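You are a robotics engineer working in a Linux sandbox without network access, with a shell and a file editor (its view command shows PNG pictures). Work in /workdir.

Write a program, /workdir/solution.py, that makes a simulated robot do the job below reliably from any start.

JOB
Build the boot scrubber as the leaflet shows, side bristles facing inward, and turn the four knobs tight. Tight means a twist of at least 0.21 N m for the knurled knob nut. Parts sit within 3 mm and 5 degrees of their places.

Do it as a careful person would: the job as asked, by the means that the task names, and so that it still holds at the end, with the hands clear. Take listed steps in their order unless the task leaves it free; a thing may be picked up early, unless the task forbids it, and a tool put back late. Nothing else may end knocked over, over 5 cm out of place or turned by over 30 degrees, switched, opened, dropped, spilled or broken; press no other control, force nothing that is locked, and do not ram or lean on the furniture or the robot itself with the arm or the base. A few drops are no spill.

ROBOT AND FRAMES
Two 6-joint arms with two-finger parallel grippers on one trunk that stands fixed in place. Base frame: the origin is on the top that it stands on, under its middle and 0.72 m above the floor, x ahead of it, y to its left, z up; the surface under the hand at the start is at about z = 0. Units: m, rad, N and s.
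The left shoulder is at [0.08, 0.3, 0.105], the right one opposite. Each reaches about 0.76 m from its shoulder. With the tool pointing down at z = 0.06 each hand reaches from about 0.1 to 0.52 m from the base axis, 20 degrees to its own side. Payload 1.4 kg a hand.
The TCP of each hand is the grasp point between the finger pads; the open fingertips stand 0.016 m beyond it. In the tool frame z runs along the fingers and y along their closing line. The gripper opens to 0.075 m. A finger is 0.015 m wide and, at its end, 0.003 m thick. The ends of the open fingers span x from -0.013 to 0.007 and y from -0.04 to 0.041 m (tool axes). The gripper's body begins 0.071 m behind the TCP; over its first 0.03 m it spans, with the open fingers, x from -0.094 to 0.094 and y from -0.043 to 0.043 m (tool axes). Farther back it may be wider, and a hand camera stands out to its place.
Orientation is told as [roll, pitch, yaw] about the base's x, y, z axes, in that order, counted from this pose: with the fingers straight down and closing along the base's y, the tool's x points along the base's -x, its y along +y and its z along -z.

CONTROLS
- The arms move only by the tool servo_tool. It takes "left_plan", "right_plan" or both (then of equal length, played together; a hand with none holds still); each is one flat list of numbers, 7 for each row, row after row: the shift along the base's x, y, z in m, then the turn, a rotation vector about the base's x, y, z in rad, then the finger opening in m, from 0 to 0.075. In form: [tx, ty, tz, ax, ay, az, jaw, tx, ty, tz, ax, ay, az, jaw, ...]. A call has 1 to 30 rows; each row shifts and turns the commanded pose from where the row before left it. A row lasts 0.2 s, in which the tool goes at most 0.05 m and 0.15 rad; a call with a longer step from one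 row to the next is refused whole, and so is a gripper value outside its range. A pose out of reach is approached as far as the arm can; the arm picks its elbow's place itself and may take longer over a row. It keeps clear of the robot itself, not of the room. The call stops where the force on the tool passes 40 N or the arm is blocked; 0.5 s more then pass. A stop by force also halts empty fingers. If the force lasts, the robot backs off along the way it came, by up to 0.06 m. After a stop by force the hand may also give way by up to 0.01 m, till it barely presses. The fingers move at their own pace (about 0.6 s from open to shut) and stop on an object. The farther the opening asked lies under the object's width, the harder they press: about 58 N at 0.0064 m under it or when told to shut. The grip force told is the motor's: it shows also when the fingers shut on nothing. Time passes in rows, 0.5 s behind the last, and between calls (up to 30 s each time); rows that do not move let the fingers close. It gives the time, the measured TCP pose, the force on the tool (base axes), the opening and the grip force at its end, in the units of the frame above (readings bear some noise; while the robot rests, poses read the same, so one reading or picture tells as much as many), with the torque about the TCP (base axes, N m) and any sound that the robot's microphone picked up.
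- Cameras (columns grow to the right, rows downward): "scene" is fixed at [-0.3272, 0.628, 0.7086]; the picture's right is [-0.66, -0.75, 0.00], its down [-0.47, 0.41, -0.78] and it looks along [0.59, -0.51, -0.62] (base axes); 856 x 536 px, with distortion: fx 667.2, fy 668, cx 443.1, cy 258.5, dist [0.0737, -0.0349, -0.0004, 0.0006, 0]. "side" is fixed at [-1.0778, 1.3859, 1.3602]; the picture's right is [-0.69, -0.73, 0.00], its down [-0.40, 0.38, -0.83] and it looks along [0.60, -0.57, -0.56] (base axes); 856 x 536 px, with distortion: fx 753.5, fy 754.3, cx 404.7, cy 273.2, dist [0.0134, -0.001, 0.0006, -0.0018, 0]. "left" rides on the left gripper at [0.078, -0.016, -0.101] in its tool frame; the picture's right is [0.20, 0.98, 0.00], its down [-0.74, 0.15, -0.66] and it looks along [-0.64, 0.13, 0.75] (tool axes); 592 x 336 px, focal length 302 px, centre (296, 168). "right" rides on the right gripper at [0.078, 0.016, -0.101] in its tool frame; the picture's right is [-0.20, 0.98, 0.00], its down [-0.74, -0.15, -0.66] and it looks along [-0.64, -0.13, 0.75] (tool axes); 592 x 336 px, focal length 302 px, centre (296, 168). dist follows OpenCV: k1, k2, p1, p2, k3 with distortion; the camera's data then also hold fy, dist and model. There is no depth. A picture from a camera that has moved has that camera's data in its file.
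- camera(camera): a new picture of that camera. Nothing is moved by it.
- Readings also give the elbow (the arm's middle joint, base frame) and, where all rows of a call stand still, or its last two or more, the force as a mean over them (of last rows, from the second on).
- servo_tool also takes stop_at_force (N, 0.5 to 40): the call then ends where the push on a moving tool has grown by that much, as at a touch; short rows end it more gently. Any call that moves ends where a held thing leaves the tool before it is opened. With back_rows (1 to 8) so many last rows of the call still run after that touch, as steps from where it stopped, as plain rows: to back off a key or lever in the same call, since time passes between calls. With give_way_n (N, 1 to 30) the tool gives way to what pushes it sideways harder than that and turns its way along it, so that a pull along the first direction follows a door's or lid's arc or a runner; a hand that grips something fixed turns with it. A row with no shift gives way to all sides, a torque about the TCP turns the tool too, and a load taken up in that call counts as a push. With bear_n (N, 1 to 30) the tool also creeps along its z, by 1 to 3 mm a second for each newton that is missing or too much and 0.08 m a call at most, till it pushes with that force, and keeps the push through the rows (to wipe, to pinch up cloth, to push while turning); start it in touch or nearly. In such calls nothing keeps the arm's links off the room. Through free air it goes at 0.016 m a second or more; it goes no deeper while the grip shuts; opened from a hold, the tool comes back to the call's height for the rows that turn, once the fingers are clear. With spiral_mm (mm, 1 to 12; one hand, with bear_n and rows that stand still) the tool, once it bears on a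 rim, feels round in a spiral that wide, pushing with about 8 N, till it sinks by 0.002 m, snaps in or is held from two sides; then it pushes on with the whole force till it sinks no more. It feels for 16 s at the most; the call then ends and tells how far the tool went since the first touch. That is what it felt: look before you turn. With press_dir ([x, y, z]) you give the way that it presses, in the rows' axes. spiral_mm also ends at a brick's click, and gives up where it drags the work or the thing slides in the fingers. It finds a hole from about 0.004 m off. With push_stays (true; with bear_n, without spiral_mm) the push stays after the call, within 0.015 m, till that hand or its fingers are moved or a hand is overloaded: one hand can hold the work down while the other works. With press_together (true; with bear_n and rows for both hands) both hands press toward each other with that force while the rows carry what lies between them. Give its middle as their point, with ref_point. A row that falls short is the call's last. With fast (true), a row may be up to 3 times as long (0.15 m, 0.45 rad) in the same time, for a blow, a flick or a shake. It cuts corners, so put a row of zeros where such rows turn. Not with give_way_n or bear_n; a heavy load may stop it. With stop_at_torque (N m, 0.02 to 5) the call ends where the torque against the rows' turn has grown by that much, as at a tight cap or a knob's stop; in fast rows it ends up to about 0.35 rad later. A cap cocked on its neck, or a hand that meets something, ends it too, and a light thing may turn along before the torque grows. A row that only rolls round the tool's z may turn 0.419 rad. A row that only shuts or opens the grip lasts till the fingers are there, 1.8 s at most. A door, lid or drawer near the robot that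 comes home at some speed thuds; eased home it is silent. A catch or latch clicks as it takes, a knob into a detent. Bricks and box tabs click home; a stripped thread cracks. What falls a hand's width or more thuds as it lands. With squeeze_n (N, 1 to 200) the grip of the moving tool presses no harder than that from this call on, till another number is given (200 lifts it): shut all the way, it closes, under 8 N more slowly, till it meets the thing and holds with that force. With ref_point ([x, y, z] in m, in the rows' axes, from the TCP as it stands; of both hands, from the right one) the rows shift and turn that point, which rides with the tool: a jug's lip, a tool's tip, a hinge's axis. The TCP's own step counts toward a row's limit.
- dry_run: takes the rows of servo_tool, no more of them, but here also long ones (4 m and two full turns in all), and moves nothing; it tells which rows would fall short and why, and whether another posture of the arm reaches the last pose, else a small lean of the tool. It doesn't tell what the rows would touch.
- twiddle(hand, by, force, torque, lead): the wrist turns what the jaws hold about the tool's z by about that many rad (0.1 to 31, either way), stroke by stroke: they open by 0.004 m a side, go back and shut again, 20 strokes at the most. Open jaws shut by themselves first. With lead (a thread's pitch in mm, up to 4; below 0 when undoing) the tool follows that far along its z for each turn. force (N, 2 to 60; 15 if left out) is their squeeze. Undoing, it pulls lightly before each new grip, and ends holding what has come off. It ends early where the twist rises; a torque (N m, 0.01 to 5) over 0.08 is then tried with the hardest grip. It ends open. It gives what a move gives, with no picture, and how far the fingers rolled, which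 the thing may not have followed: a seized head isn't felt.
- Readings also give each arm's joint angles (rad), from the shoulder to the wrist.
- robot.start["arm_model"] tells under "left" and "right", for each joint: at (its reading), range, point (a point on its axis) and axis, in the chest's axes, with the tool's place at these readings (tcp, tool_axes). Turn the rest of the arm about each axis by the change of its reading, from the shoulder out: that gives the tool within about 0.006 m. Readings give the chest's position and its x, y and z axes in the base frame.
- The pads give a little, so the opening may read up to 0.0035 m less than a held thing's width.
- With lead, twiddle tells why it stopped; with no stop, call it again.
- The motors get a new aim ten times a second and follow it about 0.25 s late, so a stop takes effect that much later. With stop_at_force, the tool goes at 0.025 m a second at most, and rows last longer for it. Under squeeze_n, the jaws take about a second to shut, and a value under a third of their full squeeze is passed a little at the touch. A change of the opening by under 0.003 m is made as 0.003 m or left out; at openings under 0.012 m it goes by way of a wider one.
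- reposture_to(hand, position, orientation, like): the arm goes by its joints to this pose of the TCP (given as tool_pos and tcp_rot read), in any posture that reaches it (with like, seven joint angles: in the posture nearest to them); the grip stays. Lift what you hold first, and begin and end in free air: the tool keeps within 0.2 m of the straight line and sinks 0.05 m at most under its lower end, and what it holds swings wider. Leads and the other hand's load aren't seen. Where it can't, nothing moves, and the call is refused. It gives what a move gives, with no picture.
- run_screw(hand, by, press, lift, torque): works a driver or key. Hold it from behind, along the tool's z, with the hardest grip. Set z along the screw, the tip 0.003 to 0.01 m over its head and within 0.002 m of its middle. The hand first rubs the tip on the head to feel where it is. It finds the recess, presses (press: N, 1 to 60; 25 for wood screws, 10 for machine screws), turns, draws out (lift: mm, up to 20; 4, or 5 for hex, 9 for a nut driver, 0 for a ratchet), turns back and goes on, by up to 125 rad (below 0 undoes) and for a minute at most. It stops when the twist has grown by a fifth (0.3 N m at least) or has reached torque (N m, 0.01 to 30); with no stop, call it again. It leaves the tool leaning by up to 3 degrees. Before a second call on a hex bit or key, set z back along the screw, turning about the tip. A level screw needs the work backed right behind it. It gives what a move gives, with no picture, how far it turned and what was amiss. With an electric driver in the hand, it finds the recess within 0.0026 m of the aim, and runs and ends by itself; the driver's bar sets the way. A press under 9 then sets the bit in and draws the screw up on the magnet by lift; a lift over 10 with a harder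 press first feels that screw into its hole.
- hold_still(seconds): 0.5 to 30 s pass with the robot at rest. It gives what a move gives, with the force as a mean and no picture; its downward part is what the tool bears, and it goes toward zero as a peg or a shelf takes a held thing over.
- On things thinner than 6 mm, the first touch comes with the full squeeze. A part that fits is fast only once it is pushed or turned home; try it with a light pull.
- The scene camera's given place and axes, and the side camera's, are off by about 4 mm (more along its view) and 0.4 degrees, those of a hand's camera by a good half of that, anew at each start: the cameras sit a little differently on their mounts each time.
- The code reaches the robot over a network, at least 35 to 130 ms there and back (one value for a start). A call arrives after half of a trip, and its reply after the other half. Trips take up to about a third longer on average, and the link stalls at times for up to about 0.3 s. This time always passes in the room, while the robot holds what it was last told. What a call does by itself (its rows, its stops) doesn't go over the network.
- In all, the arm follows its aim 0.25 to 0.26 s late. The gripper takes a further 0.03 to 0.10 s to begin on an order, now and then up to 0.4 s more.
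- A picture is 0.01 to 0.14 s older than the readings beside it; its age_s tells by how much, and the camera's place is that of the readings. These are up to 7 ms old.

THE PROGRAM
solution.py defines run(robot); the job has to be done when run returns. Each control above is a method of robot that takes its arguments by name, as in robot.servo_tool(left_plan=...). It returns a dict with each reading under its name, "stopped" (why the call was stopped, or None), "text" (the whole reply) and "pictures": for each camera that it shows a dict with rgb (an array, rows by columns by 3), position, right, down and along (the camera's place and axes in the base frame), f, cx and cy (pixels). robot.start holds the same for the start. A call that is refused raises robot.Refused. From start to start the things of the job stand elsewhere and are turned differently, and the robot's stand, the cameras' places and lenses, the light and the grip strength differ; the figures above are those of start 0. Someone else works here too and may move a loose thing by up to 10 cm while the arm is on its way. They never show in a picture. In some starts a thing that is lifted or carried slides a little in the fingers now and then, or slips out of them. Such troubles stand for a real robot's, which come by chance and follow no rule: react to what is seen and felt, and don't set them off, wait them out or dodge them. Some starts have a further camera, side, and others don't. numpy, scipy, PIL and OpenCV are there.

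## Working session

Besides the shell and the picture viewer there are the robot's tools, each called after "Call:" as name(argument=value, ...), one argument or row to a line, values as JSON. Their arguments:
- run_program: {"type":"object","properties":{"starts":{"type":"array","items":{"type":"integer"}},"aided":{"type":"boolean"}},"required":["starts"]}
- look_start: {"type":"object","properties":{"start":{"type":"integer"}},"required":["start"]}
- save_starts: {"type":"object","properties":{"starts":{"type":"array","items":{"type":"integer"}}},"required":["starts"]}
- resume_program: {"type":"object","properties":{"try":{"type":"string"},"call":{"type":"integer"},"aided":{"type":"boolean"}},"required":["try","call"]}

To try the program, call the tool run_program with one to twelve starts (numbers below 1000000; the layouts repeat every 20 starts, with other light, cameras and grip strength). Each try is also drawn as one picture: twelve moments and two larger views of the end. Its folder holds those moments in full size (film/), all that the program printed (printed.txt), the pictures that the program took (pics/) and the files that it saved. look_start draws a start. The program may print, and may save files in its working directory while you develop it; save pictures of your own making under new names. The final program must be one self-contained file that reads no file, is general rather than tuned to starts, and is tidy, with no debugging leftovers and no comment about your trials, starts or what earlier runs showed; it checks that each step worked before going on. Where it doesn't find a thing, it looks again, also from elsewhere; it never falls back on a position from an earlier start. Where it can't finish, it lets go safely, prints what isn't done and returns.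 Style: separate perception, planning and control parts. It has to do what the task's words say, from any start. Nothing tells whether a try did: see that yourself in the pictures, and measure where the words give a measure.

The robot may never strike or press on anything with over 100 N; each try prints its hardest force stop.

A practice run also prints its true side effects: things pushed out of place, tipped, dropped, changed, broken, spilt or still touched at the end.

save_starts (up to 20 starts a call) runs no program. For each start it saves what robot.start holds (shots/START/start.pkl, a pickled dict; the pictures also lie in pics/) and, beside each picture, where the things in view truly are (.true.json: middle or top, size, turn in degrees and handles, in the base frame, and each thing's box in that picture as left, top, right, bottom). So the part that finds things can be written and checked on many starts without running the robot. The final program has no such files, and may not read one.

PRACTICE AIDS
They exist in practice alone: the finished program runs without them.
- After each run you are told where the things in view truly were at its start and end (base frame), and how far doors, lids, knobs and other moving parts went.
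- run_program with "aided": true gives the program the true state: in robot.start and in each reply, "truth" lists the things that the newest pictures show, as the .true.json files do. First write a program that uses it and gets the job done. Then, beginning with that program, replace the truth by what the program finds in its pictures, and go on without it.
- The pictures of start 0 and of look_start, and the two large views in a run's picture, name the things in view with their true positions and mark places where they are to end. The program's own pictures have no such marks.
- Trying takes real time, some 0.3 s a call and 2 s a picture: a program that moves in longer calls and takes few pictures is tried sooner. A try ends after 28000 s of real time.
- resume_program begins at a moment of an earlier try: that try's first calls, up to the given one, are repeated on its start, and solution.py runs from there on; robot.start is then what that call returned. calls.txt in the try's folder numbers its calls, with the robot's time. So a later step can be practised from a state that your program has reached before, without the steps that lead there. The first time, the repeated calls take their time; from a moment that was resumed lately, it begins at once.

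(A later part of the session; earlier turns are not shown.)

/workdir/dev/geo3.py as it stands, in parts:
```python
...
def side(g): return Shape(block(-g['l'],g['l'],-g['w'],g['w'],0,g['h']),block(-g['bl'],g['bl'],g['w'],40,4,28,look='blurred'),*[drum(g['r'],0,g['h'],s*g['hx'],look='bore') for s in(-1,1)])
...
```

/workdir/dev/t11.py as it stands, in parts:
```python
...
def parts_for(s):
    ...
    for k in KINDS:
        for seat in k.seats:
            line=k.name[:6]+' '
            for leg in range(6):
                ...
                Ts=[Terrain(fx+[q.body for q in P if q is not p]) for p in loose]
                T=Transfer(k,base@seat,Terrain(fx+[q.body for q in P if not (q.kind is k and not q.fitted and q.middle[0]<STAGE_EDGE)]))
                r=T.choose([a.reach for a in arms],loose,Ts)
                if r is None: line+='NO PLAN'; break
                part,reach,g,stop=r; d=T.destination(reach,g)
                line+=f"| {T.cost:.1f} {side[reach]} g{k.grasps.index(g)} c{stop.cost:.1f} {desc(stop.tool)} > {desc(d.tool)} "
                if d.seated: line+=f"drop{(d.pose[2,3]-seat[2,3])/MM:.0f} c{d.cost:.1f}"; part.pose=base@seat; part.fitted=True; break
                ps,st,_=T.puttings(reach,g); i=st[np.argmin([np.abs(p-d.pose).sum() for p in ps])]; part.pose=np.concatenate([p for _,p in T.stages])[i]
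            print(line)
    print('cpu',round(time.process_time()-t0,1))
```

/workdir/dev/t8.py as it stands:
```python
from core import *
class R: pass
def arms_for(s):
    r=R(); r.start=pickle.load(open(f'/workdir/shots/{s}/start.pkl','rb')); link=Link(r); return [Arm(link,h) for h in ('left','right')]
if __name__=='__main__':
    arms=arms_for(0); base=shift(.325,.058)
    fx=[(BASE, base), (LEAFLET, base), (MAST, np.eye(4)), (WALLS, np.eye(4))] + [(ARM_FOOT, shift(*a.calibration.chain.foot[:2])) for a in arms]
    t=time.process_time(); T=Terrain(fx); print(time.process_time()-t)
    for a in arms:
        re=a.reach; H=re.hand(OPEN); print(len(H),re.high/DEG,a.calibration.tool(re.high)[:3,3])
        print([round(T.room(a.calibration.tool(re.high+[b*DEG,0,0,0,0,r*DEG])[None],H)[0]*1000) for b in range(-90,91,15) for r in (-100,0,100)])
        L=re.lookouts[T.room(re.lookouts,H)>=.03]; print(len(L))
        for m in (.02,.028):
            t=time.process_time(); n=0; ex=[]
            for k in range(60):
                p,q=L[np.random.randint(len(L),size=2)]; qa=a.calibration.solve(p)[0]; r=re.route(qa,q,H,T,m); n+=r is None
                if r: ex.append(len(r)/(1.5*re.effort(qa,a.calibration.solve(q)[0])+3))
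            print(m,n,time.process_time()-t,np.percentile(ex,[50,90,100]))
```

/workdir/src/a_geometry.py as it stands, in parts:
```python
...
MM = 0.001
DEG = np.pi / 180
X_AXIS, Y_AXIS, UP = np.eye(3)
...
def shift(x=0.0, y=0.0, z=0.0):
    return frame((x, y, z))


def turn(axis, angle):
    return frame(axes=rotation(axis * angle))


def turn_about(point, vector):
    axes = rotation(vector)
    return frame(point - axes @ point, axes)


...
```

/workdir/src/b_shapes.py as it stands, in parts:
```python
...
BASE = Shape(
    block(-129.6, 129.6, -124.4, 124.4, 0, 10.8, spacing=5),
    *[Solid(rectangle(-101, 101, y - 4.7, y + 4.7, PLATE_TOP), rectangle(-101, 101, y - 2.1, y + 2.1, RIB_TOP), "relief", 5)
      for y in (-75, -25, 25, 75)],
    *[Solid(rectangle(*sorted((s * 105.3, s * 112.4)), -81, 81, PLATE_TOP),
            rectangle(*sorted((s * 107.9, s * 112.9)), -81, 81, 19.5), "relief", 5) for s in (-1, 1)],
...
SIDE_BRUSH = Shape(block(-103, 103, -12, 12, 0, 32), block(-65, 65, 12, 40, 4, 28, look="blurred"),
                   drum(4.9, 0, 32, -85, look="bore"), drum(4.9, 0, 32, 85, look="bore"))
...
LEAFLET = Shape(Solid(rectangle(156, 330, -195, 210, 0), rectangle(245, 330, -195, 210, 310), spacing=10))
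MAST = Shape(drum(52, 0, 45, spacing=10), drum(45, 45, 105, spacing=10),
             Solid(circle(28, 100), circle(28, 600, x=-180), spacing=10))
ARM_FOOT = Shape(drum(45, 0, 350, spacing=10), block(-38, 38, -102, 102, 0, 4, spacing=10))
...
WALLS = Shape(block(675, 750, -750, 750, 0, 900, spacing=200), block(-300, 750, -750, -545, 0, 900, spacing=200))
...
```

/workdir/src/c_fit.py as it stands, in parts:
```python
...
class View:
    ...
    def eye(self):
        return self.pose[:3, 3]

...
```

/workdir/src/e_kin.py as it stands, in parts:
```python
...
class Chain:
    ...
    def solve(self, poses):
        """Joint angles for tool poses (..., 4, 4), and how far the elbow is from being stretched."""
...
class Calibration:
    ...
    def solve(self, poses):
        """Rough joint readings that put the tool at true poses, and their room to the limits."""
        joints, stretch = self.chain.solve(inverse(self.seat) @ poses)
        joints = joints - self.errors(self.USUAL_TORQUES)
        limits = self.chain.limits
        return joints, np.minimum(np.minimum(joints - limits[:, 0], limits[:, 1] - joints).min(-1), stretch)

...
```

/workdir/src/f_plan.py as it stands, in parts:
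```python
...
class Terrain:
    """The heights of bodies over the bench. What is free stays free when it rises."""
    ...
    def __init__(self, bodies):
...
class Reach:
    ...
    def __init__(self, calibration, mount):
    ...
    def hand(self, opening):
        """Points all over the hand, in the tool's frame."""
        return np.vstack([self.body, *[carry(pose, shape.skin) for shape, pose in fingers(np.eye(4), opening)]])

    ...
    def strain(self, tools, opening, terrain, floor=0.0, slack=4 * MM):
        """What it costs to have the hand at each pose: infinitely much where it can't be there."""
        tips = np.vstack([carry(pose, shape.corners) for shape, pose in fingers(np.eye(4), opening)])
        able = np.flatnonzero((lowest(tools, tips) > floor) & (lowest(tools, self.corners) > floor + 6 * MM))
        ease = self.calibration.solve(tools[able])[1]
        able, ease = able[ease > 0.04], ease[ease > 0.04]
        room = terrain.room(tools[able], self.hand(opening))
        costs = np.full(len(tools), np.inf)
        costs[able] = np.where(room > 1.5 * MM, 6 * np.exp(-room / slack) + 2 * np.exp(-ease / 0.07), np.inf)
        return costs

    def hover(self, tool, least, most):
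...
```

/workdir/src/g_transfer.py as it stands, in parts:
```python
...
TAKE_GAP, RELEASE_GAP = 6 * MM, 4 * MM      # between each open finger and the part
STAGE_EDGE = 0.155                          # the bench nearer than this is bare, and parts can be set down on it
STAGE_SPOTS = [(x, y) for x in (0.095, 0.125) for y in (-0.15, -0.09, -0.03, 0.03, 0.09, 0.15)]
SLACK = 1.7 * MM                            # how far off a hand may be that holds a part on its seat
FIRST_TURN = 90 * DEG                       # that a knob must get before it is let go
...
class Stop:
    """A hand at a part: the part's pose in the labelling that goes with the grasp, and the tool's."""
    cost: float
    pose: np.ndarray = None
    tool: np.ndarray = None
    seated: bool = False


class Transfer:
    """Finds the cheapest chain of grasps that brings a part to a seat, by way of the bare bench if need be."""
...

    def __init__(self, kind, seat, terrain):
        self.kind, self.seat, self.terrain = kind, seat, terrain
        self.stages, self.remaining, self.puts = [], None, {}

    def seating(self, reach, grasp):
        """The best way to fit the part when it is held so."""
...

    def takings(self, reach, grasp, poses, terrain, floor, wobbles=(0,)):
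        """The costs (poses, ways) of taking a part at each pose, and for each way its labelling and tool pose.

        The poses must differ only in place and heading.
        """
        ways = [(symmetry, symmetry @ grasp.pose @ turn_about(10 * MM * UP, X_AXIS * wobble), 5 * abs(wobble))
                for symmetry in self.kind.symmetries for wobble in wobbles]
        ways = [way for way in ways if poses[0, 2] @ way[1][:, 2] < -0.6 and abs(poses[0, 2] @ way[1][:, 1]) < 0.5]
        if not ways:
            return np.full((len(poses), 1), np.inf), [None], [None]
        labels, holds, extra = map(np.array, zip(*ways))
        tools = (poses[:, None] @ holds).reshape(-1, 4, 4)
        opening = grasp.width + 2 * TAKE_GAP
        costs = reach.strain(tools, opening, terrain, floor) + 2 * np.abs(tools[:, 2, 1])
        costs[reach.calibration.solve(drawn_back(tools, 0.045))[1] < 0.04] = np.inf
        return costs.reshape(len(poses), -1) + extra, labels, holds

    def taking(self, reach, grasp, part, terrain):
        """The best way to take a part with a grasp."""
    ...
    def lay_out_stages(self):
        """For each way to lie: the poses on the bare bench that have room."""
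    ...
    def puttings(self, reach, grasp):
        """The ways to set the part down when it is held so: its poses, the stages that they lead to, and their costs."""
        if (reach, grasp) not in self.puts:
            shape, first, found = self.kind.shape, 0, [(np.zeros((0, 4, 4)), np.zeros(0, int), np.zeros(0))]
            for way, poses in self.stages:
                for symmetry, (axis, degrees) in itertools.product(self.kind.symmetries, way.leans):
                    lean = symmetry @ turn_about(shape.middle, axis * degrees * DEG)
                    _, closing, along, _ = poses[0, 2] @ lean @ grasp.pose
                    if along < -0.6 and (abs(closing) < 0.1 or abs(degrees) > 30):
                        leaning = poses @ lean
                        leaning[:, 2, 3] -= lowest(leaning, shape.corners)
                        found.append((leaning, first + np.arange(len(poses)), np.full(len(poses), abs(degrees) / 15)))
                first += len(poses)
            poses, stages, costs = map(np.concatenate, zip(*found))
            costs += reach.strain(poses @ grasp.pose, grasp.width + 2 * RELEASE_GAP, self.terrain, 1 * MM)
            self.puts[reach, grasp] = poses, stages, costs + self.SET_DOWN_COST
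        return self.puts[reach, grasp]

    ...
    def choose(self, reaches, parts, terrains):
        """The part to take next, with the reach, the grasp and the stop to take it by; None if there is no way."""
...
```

```bash
cd /workdir/dev; cat > t12.py <<'EOF'
from t11 import *
arms=arms_for(0); re=arms[0].reach
base=shift(.325,.058)
fx=[(BASE, base), (LEAFLET, base), (MAST, np.eye(4)), (WALLS, np.eye(4))] + [(ARM_FOOT, shift(*a.calibration.chain.foot[:2])) for a in arms]
P=[p for p in parts_for(0) if p.kind is YELLOW_SIDE]
fx+=[(k.shape,base@s) for k in KINDS[:4] for s in k.seats]+[(SIDE_BRUSH,base@YELLOW_SIDE.seats[0])]
Te=Terrain(fx); k=YELLOW_SIDE
T=Transfer(k,base@k.seats[1],Te); T.lay_out_stages(); print([p[:,:3,3] for w,p in T.stages])
for a in arms:
    print([round(T.seating(a.reach,g).cost,1) for g in k.grasps])
    for p in P: print([round(float(T.taking(a.reach,g,p,Te).cost),1) for g in k.grasps])
print(T.choose([a.reach for a in arms],P,[Te,Te]),T.remaining)
EOF
python t12.py | sed 's/np.float64//g'
```

```text
[array([[ 0.139, -0.09 ,  0.   ],
       [ 0.139, -0.03 ,  0.   ],
       [ 0.111, -0.03 ,  0.   ],
       [ 0.139,  0.03 ,  0.   ],
       [ 0.111,  0.03 ,  0.   ],
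       [ 0.139,  0.09 ,  0.   ]])]
[inf, inf, inf, inf, inf, inf, inf, inf, inf, inf, inf, inf, inf, inf, inf, inf, inf, inf, inf, inf, inf, inf, inf, inf, (0.1), (0.0), (0.0), (0.0), inf, inf, inf, (0.1), (0.0), (0.0), (0.0), inf, inf, inf, (0.1), (0.0), (0.0), (0.0)]
[inf, inf, inf, inf, inf, inf, inf, inf, inf, inf, inf, inf, inf, inf, inf, inf, inf, inf, inf, inf, inf, inf, inf, inf, inf, inf, inf, inf, inf, inf, inf, inf, inf, inf, inf, inf, inf, inf, inf, inf, inf, inf]
[inf, inf, inf, inf, inf, inf, inf, inf, inf, inf, inf, inf, inf, inf, inf, inf, inf, inf, inf, inf, inf, inf, inf, inf, inf, inf, inf, inf, inf, inf, inf, inf, inf, inf, inf, inf, inf, inf, inf, inf, inf, inf]
[inf, inf, inf, inf, inf, inf, inf, inf, inf, inf, inf, inf, inf, inf, inf, inf, inf, inf, inf, inf, inf, inf, inf, inf, inf, inf, inf, inf, inf, inf, inf, inf, inf, inf, inf, inf, inf, inf, inf, inf, inf, inf]
[inf, inf, inf, inf, inf, inf, inf, inf, inf, inf, inf, inf, inf, inf, inf, inf, inf, inf, inf, inf, inf, 0.6, 0.4, 0.4, 0.4, 0.5, 0.8, 2.1, 0.3, 0.1, 0.1, 0.3, 1.5, 1.9, inf, 0.2, 0.0, 0.0, 1.7, 2.9, inf, inf]
[0.6, 0.4, 0.4, 0.4, 0.5, 0.6, 0.9, 0.3, 0.1, 0.1, 0.2, 0.7, 1.9, 2.0, 0.2, 0.0, 0.0, 1.4, 2.0, 2.9, 3.0, inf, inf, inf, inf, inf, inf, inf, inf, inf, inf, inf, inf, inf, inf, inf, inf, inf, inf, inf, inf, inf]
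(Part(kind=Kind(name='yellow side brush', shape=<core.Shape object at 0x7f82fc2f5940>, colour=<function tint.<locals>.likeness at 0x7f82fbb55260>, rests=[Rest(pose=array([[ 1.   ,  0.   ,  0.   ,  0.   ],
       [ 0.   ,  1.   ,  0.   , -0.014],
       [ 0.   ,  0.   ,  1.   ,  0.   ],
       [ 0.   ,  0.   ,  0.   ,  1.   ]]), headings=array([0.   , 0.052, 0.105, 0.157, 0.209, 0.262, 0.314, 0.367, 0.419, 0.471, 0.524, 0.576, 0.628, 0.681, 0.733, 0.785, 0.838, 0.89 , 0.942, 0.995, 1.047, 1.1  , 1.152, 1.204, 1.257, 1.309, 1.361,
       1.414, 1.466, 1.518, 1.571, 1.623, 1.676, 1.728, 1.78 , 1.833, 1.885, 1.937, 1.99 , 2.042, 2.094, 2.147, 2.199, 2.251, 2.304, 2.356, 2.409, 2.461, 2.513, 2.566, 2.618, 2.67 , 2.723, 2.775,
       2.827, 2.88 , 2.932, 2.985, 3.037, 3.089, 3.142, 3.194, 3.246, 3.299, 3.351, 3.403, 3.456, 3.508, 3.56 , 3.613, 3.665, 3.718, 3.77 , 3.822, 3.875, 3.927, 3.979, 4.032, 4.084, 4.136, 4.189,
       4.241, 4.294, 4.346, 4.398, 4.451, 4.503, 4.555, 4.608, 4.66 , 4.712, 4.765, 4.817, 4.869, 4.922, 4.974, 5.027, 5.079, 5.131, 5.184, 5.236, 5.288, 5.341, 5.393, 5.445, 5.498, 5.55 , 5.603,
       5.655, 5.707, 5.76 , 5.812, 5.864, 5.917, 5.969, 6.021, 6.074, 6.126, 6.178, 6.231]), leans=((array([1., 0., 0.]), 0),))], symmetries=array([[[1., 0., 0., 0.],
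        [0., 1., 0., 0.],
        [0., 0., 1., 0.],
        [0., 0., 0., 1.]]]), grasps=[Grasp(pose=array([[-0.906,  0.   , -0.423,  0.003],
       [ 0.   ,  1.   ,  0.   ,  0.014],
       [ 0.423,  0.   , -0.906,  0.026],
       [ 0.   ,  0.   ,  0.   ,  1.   ]]), width=0.052000000000000005, cost=0.5234567901234568, precise=True), Grasp(pose=array([[-0.978,  0.   , -0.208,  0.001],
       [ 0.   ,  1.   ,  0.   ,  0.014],
       [ 0.208,  0.   , -0.978,  0.027],
       [ 0.   ,  0.   ,  0.   ,  1.   ]]), width=0.052000000000000005, cost=0.42844444444444446, precise=True), Grasp(pose=array([[-1.   ,  0.   ,  0.   ,  0.   ],
       [ 0.   ,  1.   ,  0.   ,  0.014],
       [ 0.   ,  0.   , -1.   ,  0.027],
       [ 0.   ,  0.   ,  0.   ,  1.   ]]), width=0.052000000000000005, cost=0.4, precise=True), Grasp(pose=array([[-0.978,  0.   ,  0.208, -0.001],
       [ 0.   ,  1.   ,  0.   ,  0.014],
       [-0.208,  0.   , -0.978,  0.027],
       [ 0.   ,  0.   ,  0.   ,  1.   ]]), width=0.052000000000000005, cost=0.42844444444444446, precise=True), Grasp(pose=array([[-0.927,  0.   ,  0.375, -0.003],
       [ 0.   ,  1.   ,  0.   ,  0.014],
       [-0.375,  0.   , -0.927,  0.026],
       [ 0.   ,  0.   ,  0.   ,  1.   ]]), width=0.052000000000000005, cost=0.49560493827160496, precise=True), Grasp(pose=array([[-0.848,  0.   ,  0.53 , -0.004],
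       [ 0.   ,  1.   ,  0.   ,  0.014],
       [-0.53 ,  0.   , -0.848,  0.026],
       [ 0.   ,  0.   ,  0.   ,  1.   ]]), width=0.052000000000000005, cost=0.6022716049382717, precise=True), Grasp(pose=array([[-0.766,  0.   ,  0.643, -0.004],
       [ 0.   ,  1.   ,  0.   ,  0.014],
       [-0.643,  0.   , -0.766,  0.025],
       [ 0.   ,  0.   ,  0.   ,  1.   ]]), width=0.052000000000000005, cost=0.7160493827160495, precise=True), Grasp(pose=array([[-0.906,  0.   , -0.423, -0.017],
       [ 0.   ,  1.   ,  0.   ,  0.014],
       [ 0.423,  0.   , -0.906,  0.026],
       [ 0.   ,  0.   ,  0.   ,  1.   ]]), width=0.052000000000000005, cost=0.22345679012345682, precise=True), Grasp(pose=array([[-0.978,  0.   , -0.208, -0.019],
       [ 0.   ,  1.   ,  0.   ,  0.014],
       [ 0.208,  0.   , -0.978,  0.027],
       [ 0.   ,  0.   ,  0.   ,  1.   ]]), width=0.052000000000000005, cost=0.12844444444444444, precise=True), Grasp(pose=array([[-1.   ,  0.   ,  0.   , -0.02 ],
       [ 0.   ,  1.   ,  0.   ,  0.014],
       [ 0.   ,  0.   , -1.   ,  0.027],
       [ 0.   ,  0.   ,  0.   ,  1.   ]]), width=0.052000000000000005, cost=0.1, precise=True), Grasp(pose=array([[-0.978,  0.   ,  0.208, -0.021],
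       [ 0.   ,  1.   ,  0.   ,  0.014],
       [-0.208,  0.   , -0.978,  0.027],
       [ 0.   ,  0.   ,  0.   ,  1.   ]]), width=0.052000000000000005, cost=0.12844444444444444, precise=True), Grasp(pose=array([[-0.927,  0.   ,  0.375, -0.023],
       [ 0.   ,  1.   ,  0.   ,  0.014],
       [-0.375,  0.   , -0.927,  0.026],
       [ 0.   ,  0.   ,  0.   ,  1.   ]]), width=0.052000000000000005, cost=0.19560493827160494, precise=True), Grasp(pose=array([[-0.848,  0.   ,  0.53 , -0.024],
       [ 0.   ,  1.   ,  0.   ,  0.014],
       [-0.53 ,  0.   , -0.848,  0.026],
       [ 0.   ,  0.   ,  0.   ,  1.   ]]), width=0.052000000000000005, cost=0.30227160493827165, precise=True), Grasp(pose=array([[-0.766,  0.   ,  0.643, -0.024],
       [ 0.   ,  1.   ,  0.   ,  0.014],
       [-0.643,  0.   , -0.766,  0.025],
       [ 0.   ,  0.   ,  0.   ,  1.   ]]), width=0.052000000000000005, cost=0.4160493827160494, precise=True), Grasp(pose=array([[-0.906,  0.   , -0.423, -0.037],
       [ 0.   ,  1.   ,  0.   ,  0.014],
       [ 0.423,  0.   , -0.906,  0.026],
       [ 0.   ,  0.   ,  0.   ,  1.   ]]), width=0.052000000000000005, cost=0.12345679012345681, precise=True), Grasp(pose=array([[-0.978,  0.   , -0.208, -0.039],
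       [ 0.   ,  1.   ,  0.   ,  0.014],
       [ 0.208,  0.   , -0.978,  0.027],
       [ 0.   ,  0.   ,  0.   ,  1.   ]]), width=0.052000000000000005, cost=0.028444444444444446, precise=True), Grasp(pose=array([[-1.   ,  0.   ,  0.   , -0.04 ],
       [ 0.   ,  1.   ,  0.   ,  0.014],
       [ 0.   ,  0.   , -1.   ,  0.027],
       [ 0.   ,  0.   ,  0.   ,  1.   ]]), width=0.052000000000000005, cost=0.0, precise=True), Grasp(pose=array([[-0.978,  0.   ,  0.208, -0.041],
       [ 0.   ,  1.   ,  0.   ,  0.014],
       [-0.208,  0.   , -0.978,  0.027],
       [ 0.   ,  0.   ,  0.   ,  1.   ]]), width=0.052000000000000005, cost=0.028444444444444446, precise=True), Grasp(pose=array([[-0.927,  0.   ,  0.375, -0.043],
       [ 0.   ,  1.   ,  0.   ,  0.014],
       [-0.375,  0.   , -0.927,  0.026],
       [ 0.   ,  0.   ,  0.   ,  1.   ]]), width=0.052000000000000005, cost=0.09560493827160493, precise=True), Grasp(pose=array([[-0.848,  0.   ,  0.53 , -0.044],
       [ 0.   ,  1.   ,  0.   ,  0.014],
       [-0.53 ,  0.   , -0.848,  0.026],
       [ 0.   ,  0.   ,  0.   ,  1.   ]]), width=0.052000000000000005, cost=0.20227160493827162, precise=True), Grasp(pose=array([[-0.766,  0.   ,  0.643, -0.044],
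       [ 0.   ,  1.   ,  0.   ,  0.014],
       [-0.643,  0.   , -0.766,  0.025],
       [ 0.   ,  0.   ,  0.   ,  1.   ]]), width=0.052000000000000005, cost=0.3160493827160494, precise=True), Grasp(pose=array([[ 0.906, -0.   ,  0.423, -0.003],
       [-0.   , -1.   , -0.   ,  0.014],
       [ 0.423,  0.   , -0.906,  0.026],
       [ 0.   ,  0.   ,  0.   ,  1.   ]]), width=0.052000000000000005, cost=0.5234567901234568, precise=True), Grasp(pose=array([[ 0.978, -0.   ,  0.208, -0.001],
       [-0.   , -1.   , -0.   ,  0.014],
       [ 0.208,  0.   , -0.978,  0.027],
       [ 0.   ,  0.   ,  0.   ,  1.   ]]), width=0.052000000000000005, cost=0.42844444444444446, precise=True), Grasp(pose=array([[ 1.   , -0.   ,  0.   ,  0.   ],
       [-0.   , -1.   ,  0.   ,  0.014],
       [ 0.   ,  0.   , -1.   ,  0.027],
       [ 0.   ,  0.   ,  0.   ,  1.   ]]), width=0.052000000000000005, cost=0.4, precise=True), Grasp(pose=array([[ 0.978, -0.   , -0.208,  0.001],
       [-0.   , -1.   ,  0.   ,  0.014],
       [-0.208,  0.   , -0.978,  0.027],
       [ 0.   ,  0.   ,  0.   ,  1.   ]]), width=0.052000000000000005, cost=0.42844444444444446, precise=True), Grasp(pose=array([[ 0.927, -0.   , -0.375,  0.003],
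       [-0.   , -1.   ,  0.   ,  0.014],
       [-0.375,  0.   , -0.927,  0.026],
       [ 0.   ,  0.   ,  0.   ,  1.   ]]), width=0.052000000000000005, cost=0.49560493827160496, precise=True), Grasp(pose=array([[ 0.848, -0.   , -0.53 ,  0.004],
       [-0.   , -1.   ,  0.   ,  0.014],
       [-0.53 ,  0.   , -0.848,  0.026],
       [ 0.   ,  0.   ,  0.   ,  1.   ]]), width=0.052000000000000005, cost=0.6022716049382717, precise=True), Grasp(pose=array([[ 0.766, -0.   , -0.643,  0.004],
       [-0.   , -1.   ,  0.   ,  0.014],
       [-0.643,  0.   , -0.766,  0.025],
       [ 0.   ,  0.   ,  0.   ,  1.   ]]), width=0.052000000000000005, cost=0.7160493827160495, precise=True), Grasp(pose=array([[ 0.906, -0.   ,  0.423,  0.017],
       [-0.   , -1.   , -0.   ,  0.014],
       [ 0.423,  0.   , -0.906,  0.026],
       [ 0.   ,  0.   ,  0.   ,  1.   ]]), width=0.052000000000000005, cost=0.22345679012345682, precise=True), Grasp(pose=array([[ 0.978, -0.   ,  0.208,  0.019],
       [-0.   , -1.   , -0.   ,  0.014],
       [ 0.208,  0.   , -0.978,  0.027],
       [ 0.   ,  0.   ,  0.   ,  1.   ]]), width=0.052000000000000005, cost=0.12844444444444444, precise=True), Grasp(pose=array([[ 1.   , -0.   ,  0.   ,  0.02 ],
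       [-0.   , -1.   ,  0.   ,  0.014],
       [ 0.   ,  0.   , -1.   ,  0.027],
       [ 0.   ,  0.   ,  0.   ,  1.   ]]), width=0.052000000000000005, cost=0.1, precise=True), Grasp(pose=array([[ 0.978, -0.   , -0.208,  0.021],
       [-0.   , -1.   ,  0.   ,  0.014],
       [-0.208,  0.   , -0.978,  0.027],
       [ 0.   ,  0.   ,  0.   ,  1.   ]]), width=0.052000000000000005, cost=0.12844444444444444, precise=True), Grasp(pose=array([[ 0.927, -0.   , -0.375,  0.023],
       [-0.   , -1.   ,  0.   ,  0.014],
       [-0.375,  0.   , -0.927,  0.026],
       [ 0.   ,  0.   ,  0.   ,  1.   ]]), width=0.052000000000000005, cost=0.19560493827160494, precise=True), Grasp(pose=array([[ 0.848, -0.   , -0.53 ,  0.024],
       [-0.   , -1.   ,  0.   ,  0.014],
       [-0.53 ,  0.   , -0.848,  0.026],
       [ 0.   ,  0.   ,  0.   ,  1.   ]]), width=0.052000000000000005, cost=0.30227160493827165, precise=True), Grasp(pose=array([[ 0.766, -0.   , -0.643,  0.024],
       [-0.   , -1.   ,  0.   ,  0.014],
       [-0.643,  0.   , -0.766,  0.025],
       [ 0.   ,  0.   ,  0.   ,  1.   ]]), width=0.052000000000000005, cost=0.4160493827160494, precise=True), Grasp(pose=array([[ 0.906, -0.   ,  0.423,  0.037],
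       [-0.   , -1.   , -0.   ,  0.014],
       [ 0.423,  0.   , -0.906,  0.026],
       [ 0.   ,  0.   ,  0.   ,  1.   ]]), width=0.052000000000000005, cost=0.12345679012345681, precise=True), Grasp(pose=array([[ 0.978, -0.   ,  0.208,  0.039],
       [-0.   , -1.   , -0.   ,  0.014],
       [ 0.208,  0.   , -0.978,  0.027],
       [ 0.   ,  0.   ,  0.   ,  1.   ]]), width=0.052000000000000005, cost=0.028444444444444446, precise=True), Grasp(pose=array([[ 1.   , -0.   ,  0.   ,  0.04 ],
       [-0.   , -1.   ,  0.   ,  0.014],
       [ 0.   ,  0.   , -1.   ,  0.027],
       [ 0.   ,  0.   ,  0.   ,  1.   ]]), width=0.052000000000000005, cost=0.0, precise=True), Grasp(pose=array([[ 0.978, -0.   , -0.208,  0.041],
       [-0.   , -1.   ,  0.   ,  0.014],
       [-0.208,  0.   , -0.978,  0.027],
       [ 0.   ,  0.   ,  0.   ,  1.   ]]), width=0.052000000000000005, cost=0.028444444444444446, precise=True), Grasp(pose=array([[ 0.927, -0.   , -0.375,  0.043],
       [-0.   , -1.   ,  0.   ,  0.014],
       [-0.375,  0.   , -0.927,  0.026],
       [ 0.   ,  0.   ,  0.   ,  1.   ]]), width=0.052000000000000005, cost=0.09560493827160493, precise=True), Grasp(pose=array([[ 0.848, -0.   , -0.53 ,  0.044],
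       [-0.   , -1.   ,  0.   ,  0.014],
       [-0.53 ,  0.   , -0.848,  0.026],
       [ 0.   ,  0.   ,  0.   ,  1.   ]]), width=0.052000000000000005, cost=0.20227160493827162, precise=True), Grasp(pose=array([[ 0.766, -0.   , -0.643,  0.044],
       [-0.   , -1.   ,  0.   ,  0.014],
       [-0.643,  0.   , -0.766,  0.025],
       [ 0.   ,  0.   ,  0.   ,  1.   ]]), width=0.052000000000000005, cost=0.3160493827160494, precise=True)], seats=[array([[ 1.   ,  0.   ,  0.   ,  0.   ],
       [ 0.   ,  1.   ,  0.   , -0.1  ],
       [ 0.   ,  0.   ,  1.   ,  0.084],
       [ 0.   ,  0.   ,  0.   ,  1.   ]]), array([[-1.   , -0.   ,  0.   ,  0.   ],
       [ 0.   , -1.   ,  0.   ,  0.1  ],
       [ 0.   ,  0.   ,  1.   ,  0.084],
       [ 0.   ,  0.   ,  0.   ,  1.   ]])], holes=array([[-0.085,  0.   ,  0.   ],
       [ 0.085,  0.   ,  0.   ]]), phases=()), pose=array([[ 1.   ,  0.   ,  0.   ,  0.28 ],
       [ 0.   ,  1.   ,  0.   , -0.378],
       [ 0.   ,  0.   ,  1.   ,  0.009],
       [ 0.   ,  0.   ,  0.   ,  1.   ]]), fitted=False), <core.Reach object at 0x7f82fb7f07d0>, Grasp(pose=array([[-0.978,  0.   , -0.208, -0.039],
       [ 0.   ,  1.   ,  0.   ,  0.014],
       [ 0.208,  0.   , -0.978,  0.027],
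       [ 0.   ,  0.   ,  0.   ,  1.   ]]), width=0.052000000000000005, cost=0.028444444444444446, precise=True), Stop(cost=(0.03585115743970055), pose=array([[ 1.   ,  0.   ,  0.   ,  0.28 ],
       [ 0.   ,  1.   ,  0.   , -0.378],
       [ 0.   ,  0.   ,  1.   ,  0.009],
       [ 0.   ,  0.   ,  0.   ,  1.   ]]), tool=array([[-0.978,  0.   , -0.208,  0.241],
       [ 0.   ,  1.   ,  0.   , -0.364],
       [ 0.208,  0.   , -0.978,  0.036],
       [ 0.   ,  0.   ,  0.   ,  1.   ]]), seated=False)) [0.18  0.18    inf 0.18    inf 0.429 0.18  0.18    inf 0.18    inf 0.429]
```

```bash
cd /workdir; python - <<'EOF'
p='/workdir/src/g_transfer.py'; s=open(p).read()
s=s.replace("STAGE_SPOTS = [(x, y) for x in (0.095, 0.125) for y in (-0.15, -0.09, -0.03, 0.03, 0.09, 0.15)]","STAGE_SPOTS = [(0.12, y) for y in (-0.15, -0.08, 0, 0.08, 0.15)] + [(x, y) for x in (0.045, 0.075) for y in (-0.125, 0.125)]")
s=s.replace("""        ways = [(symmetry, symmetry @ grasp.pose @ turn_about(10 * MM * UP, X_AXIS * wobble), 5 * abs(wobble))
                for symmetry in self.kind.symmetries for wobble in wobbles]
        ways = [way for way in ways if poses[0, 2] @ way[1][:, 2] < -0.6 and abs(poses[0, 2] @ way[1][:, 1]) < 0.5]
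        if not ways:
            return np.full((len(poses), 1), np.inf), [None], [None]
        labels, holds, extra = map(np.array, zip(*ways))
""","""        labels = np.tile(self.kind.symmetries, (len(wobbles), 1, 1))
        extra = 5 * np.abs(np.repeat(wobbles, len(self.kind.symmetries)))
        holds = np.concatenate([self.kind.symmetries @ grasp.pose @ turn_about(10 * MM * UP, X_AXIS * wobble)
                                for wobble in wobbles])
        _, closing, along, _ = (poses[0, 2] @ holds).T
        fair = (along < -0.6) & (np.abs(closing) < 0.5)
        if not fair.any():
            return np.full((len(poses), 1), np.inf), None, None
        labels, holds, extra = labels[fair], holds[fair], extra[fair]
""")
s=s.replace("""                for symmetry, (axis, degrees) in itertools.product(self.kind.symmetries, way.leans):
                    lean = symmetry @ turn_about(shape.middle, axis * degrees * DEG)
                    _, closing, along, _ = poses[0, 2] @ lean @ grasp.pose
                    if along < -0.6 and (abs(closing) < 0.1 or abs(degrees) > 30):
                        leaning""","""                for axis, degrees in way.leans:
                    leans = self.kind.symmetries @ turn_about(shape.middle, axis * degrees * DEG)
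                    _, closing, along, _ = (poses[0, 2] @ leans @ grasp.pose).T
                    for lean in leans[(along < -0.6) & ((np.abs(closing) < 0.13) | (degrees > 30))]:
                        leaning""")
open(p,'w').write(s)
p='/workdir/src/f_plan.py'; s=open(p).read()
s=s.replace("""        ease = self.calibration.solve(tools[able])[1]
        able, ease = able[ease > 0.04], ease[ease > 0.04]
        room = terrain.room(tools[able], self.hand(opening))
        costs = np.full(len(tools), np.inf)
""","""        ease = self.calibration.solve(tools[able])[1]
        able, ease, points = able[ease > 0.04], ease[ease > 0.04], self.hand(opening)
        room = terrain.room(tools[able], points[::7])
        close = (room > 0) & (room < terrain.MARGINS[-1])
        room[close] = terrain.room(tools[able[close]], points)
        costs = np.full(len(tools), np.inf)
""")
open(p,'w').write(s)
EOF
cd dev; sed -i 's/print(line)/("|" in line[10:] or "NO" in line or T.cost>2.5 or len(sys.argv)<3) and print(line)/' t11.py; (python t11.py 0 1 4 8 > /tmp/a.txt &  python t11.py 12 15 16 17 > /tmp/b.txt; wait); cat /tmp/a.txt /tmp/b.txt | cut -c1-250
```

```text
--- start 0 17
sleeve | 9.1 l g19 c4.5 (500,372,26) tilt30 > (120,-145,28) tilt15 | 1.6 r g16 c0.9 (113,-150,20) tilt38 > (231,-44,47) tilt52 drop0 c0.7
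sleeve | 5.9 l g19 c1.3 (498,334,26) tilt30 > (115,-150,28) tilt15 | 1.5 l g13 c0.8 (120,-143,20) tilt38 > (240,167,47) tilt52 drop0 c0.8
yellow | 3.3 r g37 c0.0 (240,-284,36) tilt0 > (85,-125,27) tilt0 | 0.2 l g39 c0.2 (88,-125,26) tilt22 > (282,144,110) tilt22 drop0 c0.0
cpu 14.5
--- start 1 17
yellow | 3.3 r g36 c0.0 (241,-284,36) tilt12 > (81,-110,27) tilt12 | 0.2 r g18 c0.1 (6,-141,26) tilt22 > (282,-28,110) tilt22 drop0 c0.1
yellow | 3.3 r g38 c0.1 (283,-424,32) tilt12 > (86,-125,27) tilt12 | 0.2 l g39 c0.2 (88,-125,26) tilt22 > (282,144,110) tilt22 drop0 c0.0
knob NO PLAN
cpu 12.6
--- start 4 17
sleeve | 5.1 l g18 c0.5 (507,477,25) tilt15 > (123,83,26) tilt15 | 1.5 l g13 c0.7 (115,85,20) tilt38 > (240,167,47) tilt52 drop0 c0.8
yellow | 3.3 r g36 c0.0 (241,-284,36) tilt12 > (81,-110,27) tilt12 | 0.2 r g18 c0.1 (6,-141,26) tilt22 > (282,-28,110) tilt22 drop0 c0.1
yellow NO PLAN
cpu 12.2
--- start 8 17
sleeve | 5.4 l g19 c0.8 (508,511,26) tilt30 > (115,-150,28) tilt15 | 1.5 l g13 c0.8 (120,-143,20) tilt38 > (240,167,47) tilt52 drop0 c0.8
yellow | 3.3 r g37 c0.0 (240,-284,36) tilt0 > (85,-125,27) tilt0 | 0.2 l g39 c0.2 (88,-125,26) tilt22 > (282,144,110) tilt22 drop0 c0.0
knob | 7.5 r g23 c0.8 (436,-419,27) tilt0 > (68,128,27) tilt0 | 3.6 l g0 c0.4 (64,130,20) tilt45 > (40,126,25) tilt45 | 0.2 l g6 c0.1 (42,126,26) tilt25 > (237,158,155) tilt25 drop12 c0.0
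cpu 19.0
--- start 12 17
yellow | 3.3 r g37 c0.0 (236,-285,36) tilt0 > (85,-125,27) tilt0 | 0.2 l g39 c0.2 (88,-125,26) tilt22 > (282,144,110) tilt22 drop0 c0.0
knob | 3.2 r g4 c0.1 (441,-204,36) tilt0 > (120,-80,27) tilt0 | 0.2 l g6 c0.1 (120,-77,26) tilt25 > (407,157,155) tilt25 drop12 c0.0
cpu 12.6
--- start 15 17
scrape NO PLAN
sleeve | 4.5 l g18 c0.5 (501,462,25) tilt15 > (123,83,26) tilt15 | 1.0 l g13 c0.7 (115,85,20) tilt38 > (240,167,47) tilt52 drop0 c0.2
yellow | 3.3 r g36 c0.0 (235,-290,36) tilt12 > (81,-110,27) tilt12 | 0.2 r g18 c0.1 (6,-141,26) tilt22 > (282,-28,110) tilt22 drop0 c0.1
yellow | 3.5 r g28 c0.3 (199,-458,29) tilt25 > (29,132,26) tilt25 | 0.2 l g39 c0.1 (6,141,26) tilt22 > (282,144,110) tilt22 drop0 c0.0
cpu 12.6
--- start 16 17
yellow | 3.3 r g36 c0.0 (291,-284,36) tilt12 > (81,-110,27) tilt12 | 0.2 l g39 c0.1 (84,-109,26) tilt22 > (332,144,110) tilt22 drop0 c0.0
knob | 3.2 r g4 c0.0 (470,-300,27) tilt0 > (120,-80,27) tilt0 | 0.2 l g6 c0.1 (120,-77,26) tilt25 > (457,157,155) tilt25 drop12 c0.1
cpu 11.6
--- start 17 17
sleeve | 6.7 l g19 c2.2 (495,321,26) tilt30 > (115,-150,28) tilt15 | 1.5 l g13 c0.8 (120,-143,20) tilt38 > (240,167,47) tilt52 drop0 c0.8
yellow | 3.3 r g36 c0.0 (241,-284,36) tilt12 > (81,-110,27) tilt12 | 0.2 r g18 c0.1 (6,-141,26) tilt22 > (282,-28,110) tilt22 drop0 c0.1
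yellow | 3.3 r g38 c0.1 (326,-429,30) tilt12 > (86,-125,27) tilt12 | 0.2 l g39 c0.2 (88,-125,26) tilt22 > (282,144,110) tilt22 drop0 c0.0
cpu 14.4
```

```bash
cd /workdir; python - <<'EOF'
p='/workdir/src/g_transfer.py'; s=open(p).read()
old=s[s.index("    def __init__(self, kind, seat, terrain):"):s.index("    def takings(")]
new='''    def __init__(self, kind, seats, terrain):
        self.kind, self.seats, self.terrain = kind, np.array(seats), terrain
        self.stages, self.remaining, self.puts = [], None, {}

    def seating(self, reach, grasp):
        """The best way to fit the part when it is held so."""
        kind, best = self.kind, Stop(np.inf)
        if not grasp.precise:
            return best

        def strain(poses):
            return reach.strain(poses @ grasp.pose, grasp.width + 2 * RELEASE_GAP, self.terrain, slack=SLACK)

        poses = (self.seats[:, None] @ kind.symmetries).reshape(-1, 4, 4)
        above = kind.entry - self.seats[0, 2, 3]
        drops = [above] if kind is NUT else self.DROPS if len(kind.holes) else [0]
        path = [shift(z=above + (0.012 if len(kind.holes) else 0.05)) @ poses]
        if kind is NUT:
            path += [shift(z=above) @ poses @ turn(UP, -FIRST_TURN * share) for share in (0.5, 1)]
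        costs = np.max([strain(stage) for stage in path], 0)
        able = np.flatnonzero(np.isfinite(costs))
        for drop in drops if len(able) else ():
            raised = shift(z=drop) @ poses[able]
            totals = costs[able] + strain(raised) + 60 * (drop - drops[0])
            index = totals.argmin()
            if totals[index] < best.cost:
                seat = self.seats[able[index] // len(kind.symmetries)]
                best = Stop(totals[index], raised[index], raised[index] @ grasp.pose, seat)
        return best

'''
s=s.replace(old,new)
s=s.replace("    seated: bool = False\n","    seat: np.ndarray = None\n")
s=s.replace("self.puts[reach, grasp] = poses, stages, costs + self.SET_DOWN_COST","costs += self.SET_DOWN_COST + 10 * np.maximum(0.11 - (poses @ grasp.pose)[:, 0, 3], 0)\n            self.puts[reach, grasp] = poses, stages, costs")
open(p,'w').write(s)
p='/workdir/src/f_plan.py'; s=open(p).read()
s=s.replace("""        costs[able] = np.where(room > 1.5 * MM, 6 * np.exp(-room / slack) + 2 * np.exp(-ease / 0.07), np.inf)
        return costs
""","""        costs[able] = np.where(room > 1.5 * MM, 6 * np.exp(-room / slack) + 2 * np.exp(-ease / 0.07), np.inf)
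        return costs + 2 * np.maximum(np.linalg.norm(tools[:, :2, 3] - self.calibration.chain.foot[:2], axis=1) - 0.35, 0)
""")
open(p,'w').write(s)
p='/workdir/dev/t11.py'; s=open(p).read()
s=s.replace("        for seat in k.seats:\n","        seats=[base@x for x in k.seats]\n        for _ in k.seats:\n")
s=s.replace("Transfer(k,base@seat,","Transfer(k,seats,")
s=s.replace("if d.seated: line+=","if d.seat is not None: seat=d.seat; seats=[x for x in seats if np.abs(x-seat).sum()>1e-6]; line+=").replace("part.pose=base@seat","part.pose=seat")
s=s.replace("if r is None: line+='NO PLAN'; break","""if r is None:
                    line+='NO PLAN '+str([(side[a.reach],i,round(float(c),1)) for a in arms for i,g in enumerate(k.grasps) for p,te in zip(loose,Ts) if (c:=T.taking(a.reach,g,p,te).cost)<99][:8])+str(np.isfinite(T.remaining).sum()); break""")
open(p,'w').write(s)
EOF
cd dev; (python t11.py 1 4 > /tmp/a.txt &  python t11.py 15 19 > /tmp/b.txt; wait); cat /tmp/a.txt /tmp/b.txt | cut -c1-250
```

```text
--- start 1 17
yellow | 3.6 r g36 c0.0 (241,-284,36) tilt12 > (81,-110,27) tilt12 | 0.2 r g18 c0.1 (6,-141,26) tilt22 > (282,-28,110) tilt22 drop0 c0.1
yellow | 3.7 r g38 c0.1 (283,-424,32) tilt12 > (86,-125,27) tilt12 | 0.3 l g39 c0.3 (88,-125,26) tilt22 > (282,144,110) tilt22 drop0 c0.0
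knob NO PLAN [('r', 24, 1.0), ('r', 25, 1.0), ('r', 29, 1.1), ('r', 30, 1.3)]149
cpu 18.4
--- start 4 17
sleeve | 6.6 l g18 c0.8 (507,477,25) tilt15 > (120,-142,24) tilt30 | 2.6 r g16 c0.9 (113,-150,20) tilt38 > (402,-47,67) tilt52 drop20 c1.7
yellow | 3.6 r g36 c0.0 (241,-284,36) tilt12 > (81,-110,27) tilt12 | 0.2 r g18 c0.1 (6,-141,26) tilt22 > (282,-28,110) tilt22 drop0 c0.1
yellow NO PLAN []14
knob | 3.8 r g1 c0.4 (431,-486,26) tilt36 > (123,-83,26) tilt36 | 0.3 l g6 c0.2 (120,-77,26) tilt25 > (407,157,155) tilt25 drop12 c0.1
cpu 21.5
--- start 15 17
scrape NO PLAN [('l', 21, 1.8)]12
sleeve | 6.4 l g18 c0.7 (501,462,25) tilt15 > (120,146,26) tilt15 | 2.6 r g16 c1.1 (113,150,20) tilt38 > (408,-51,57) tilt52 drop10 c1.5
yellow | 3.6 r g36 c0.0 (235,-290,36) tilt12 > (81,-110,27) tilt12 | 0.2 r g18 c0.1 (6,-141,26) tilt22 > (282,-28,110) tilt22 drop0 c0.1
yellow | 4.1 r g35 c0.3 (180,-462,29) tilt25 > (79,-111,26) tilt25 | 0.4 l g32 c0.4 (66,-116,26) tilt22 > (302,144,110) tilt22 drop0 c0.0
knob | 3.9 r g7 c0.6 (434,-113,35) tilt36 > (121,76,26) tilt36 | 0.3 l g6 c0.1 (118,82,26) tilt25 > (407,157,155) tilt25 drop12 c0.1
cpu 22.0
--- start 19 17
yellow | 3.7 r g37 c0.0 (240,-284,36) tilt0 > (85,-125,27) tilt0 | 0.3 l g39 c0.3 (88,-125,26) tilt22 > (282,144,110) tilt22 drop0 c0.0
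knob | 3.8 r g7 c0.4 (441,-133,35) tilt36 > (121,76,26) tilt36 | 0.3 l g6 c0.1 (118,82,26) tilt25 > (407,157,155) tilt25 drop12 c0.1
cpu 16.4
```

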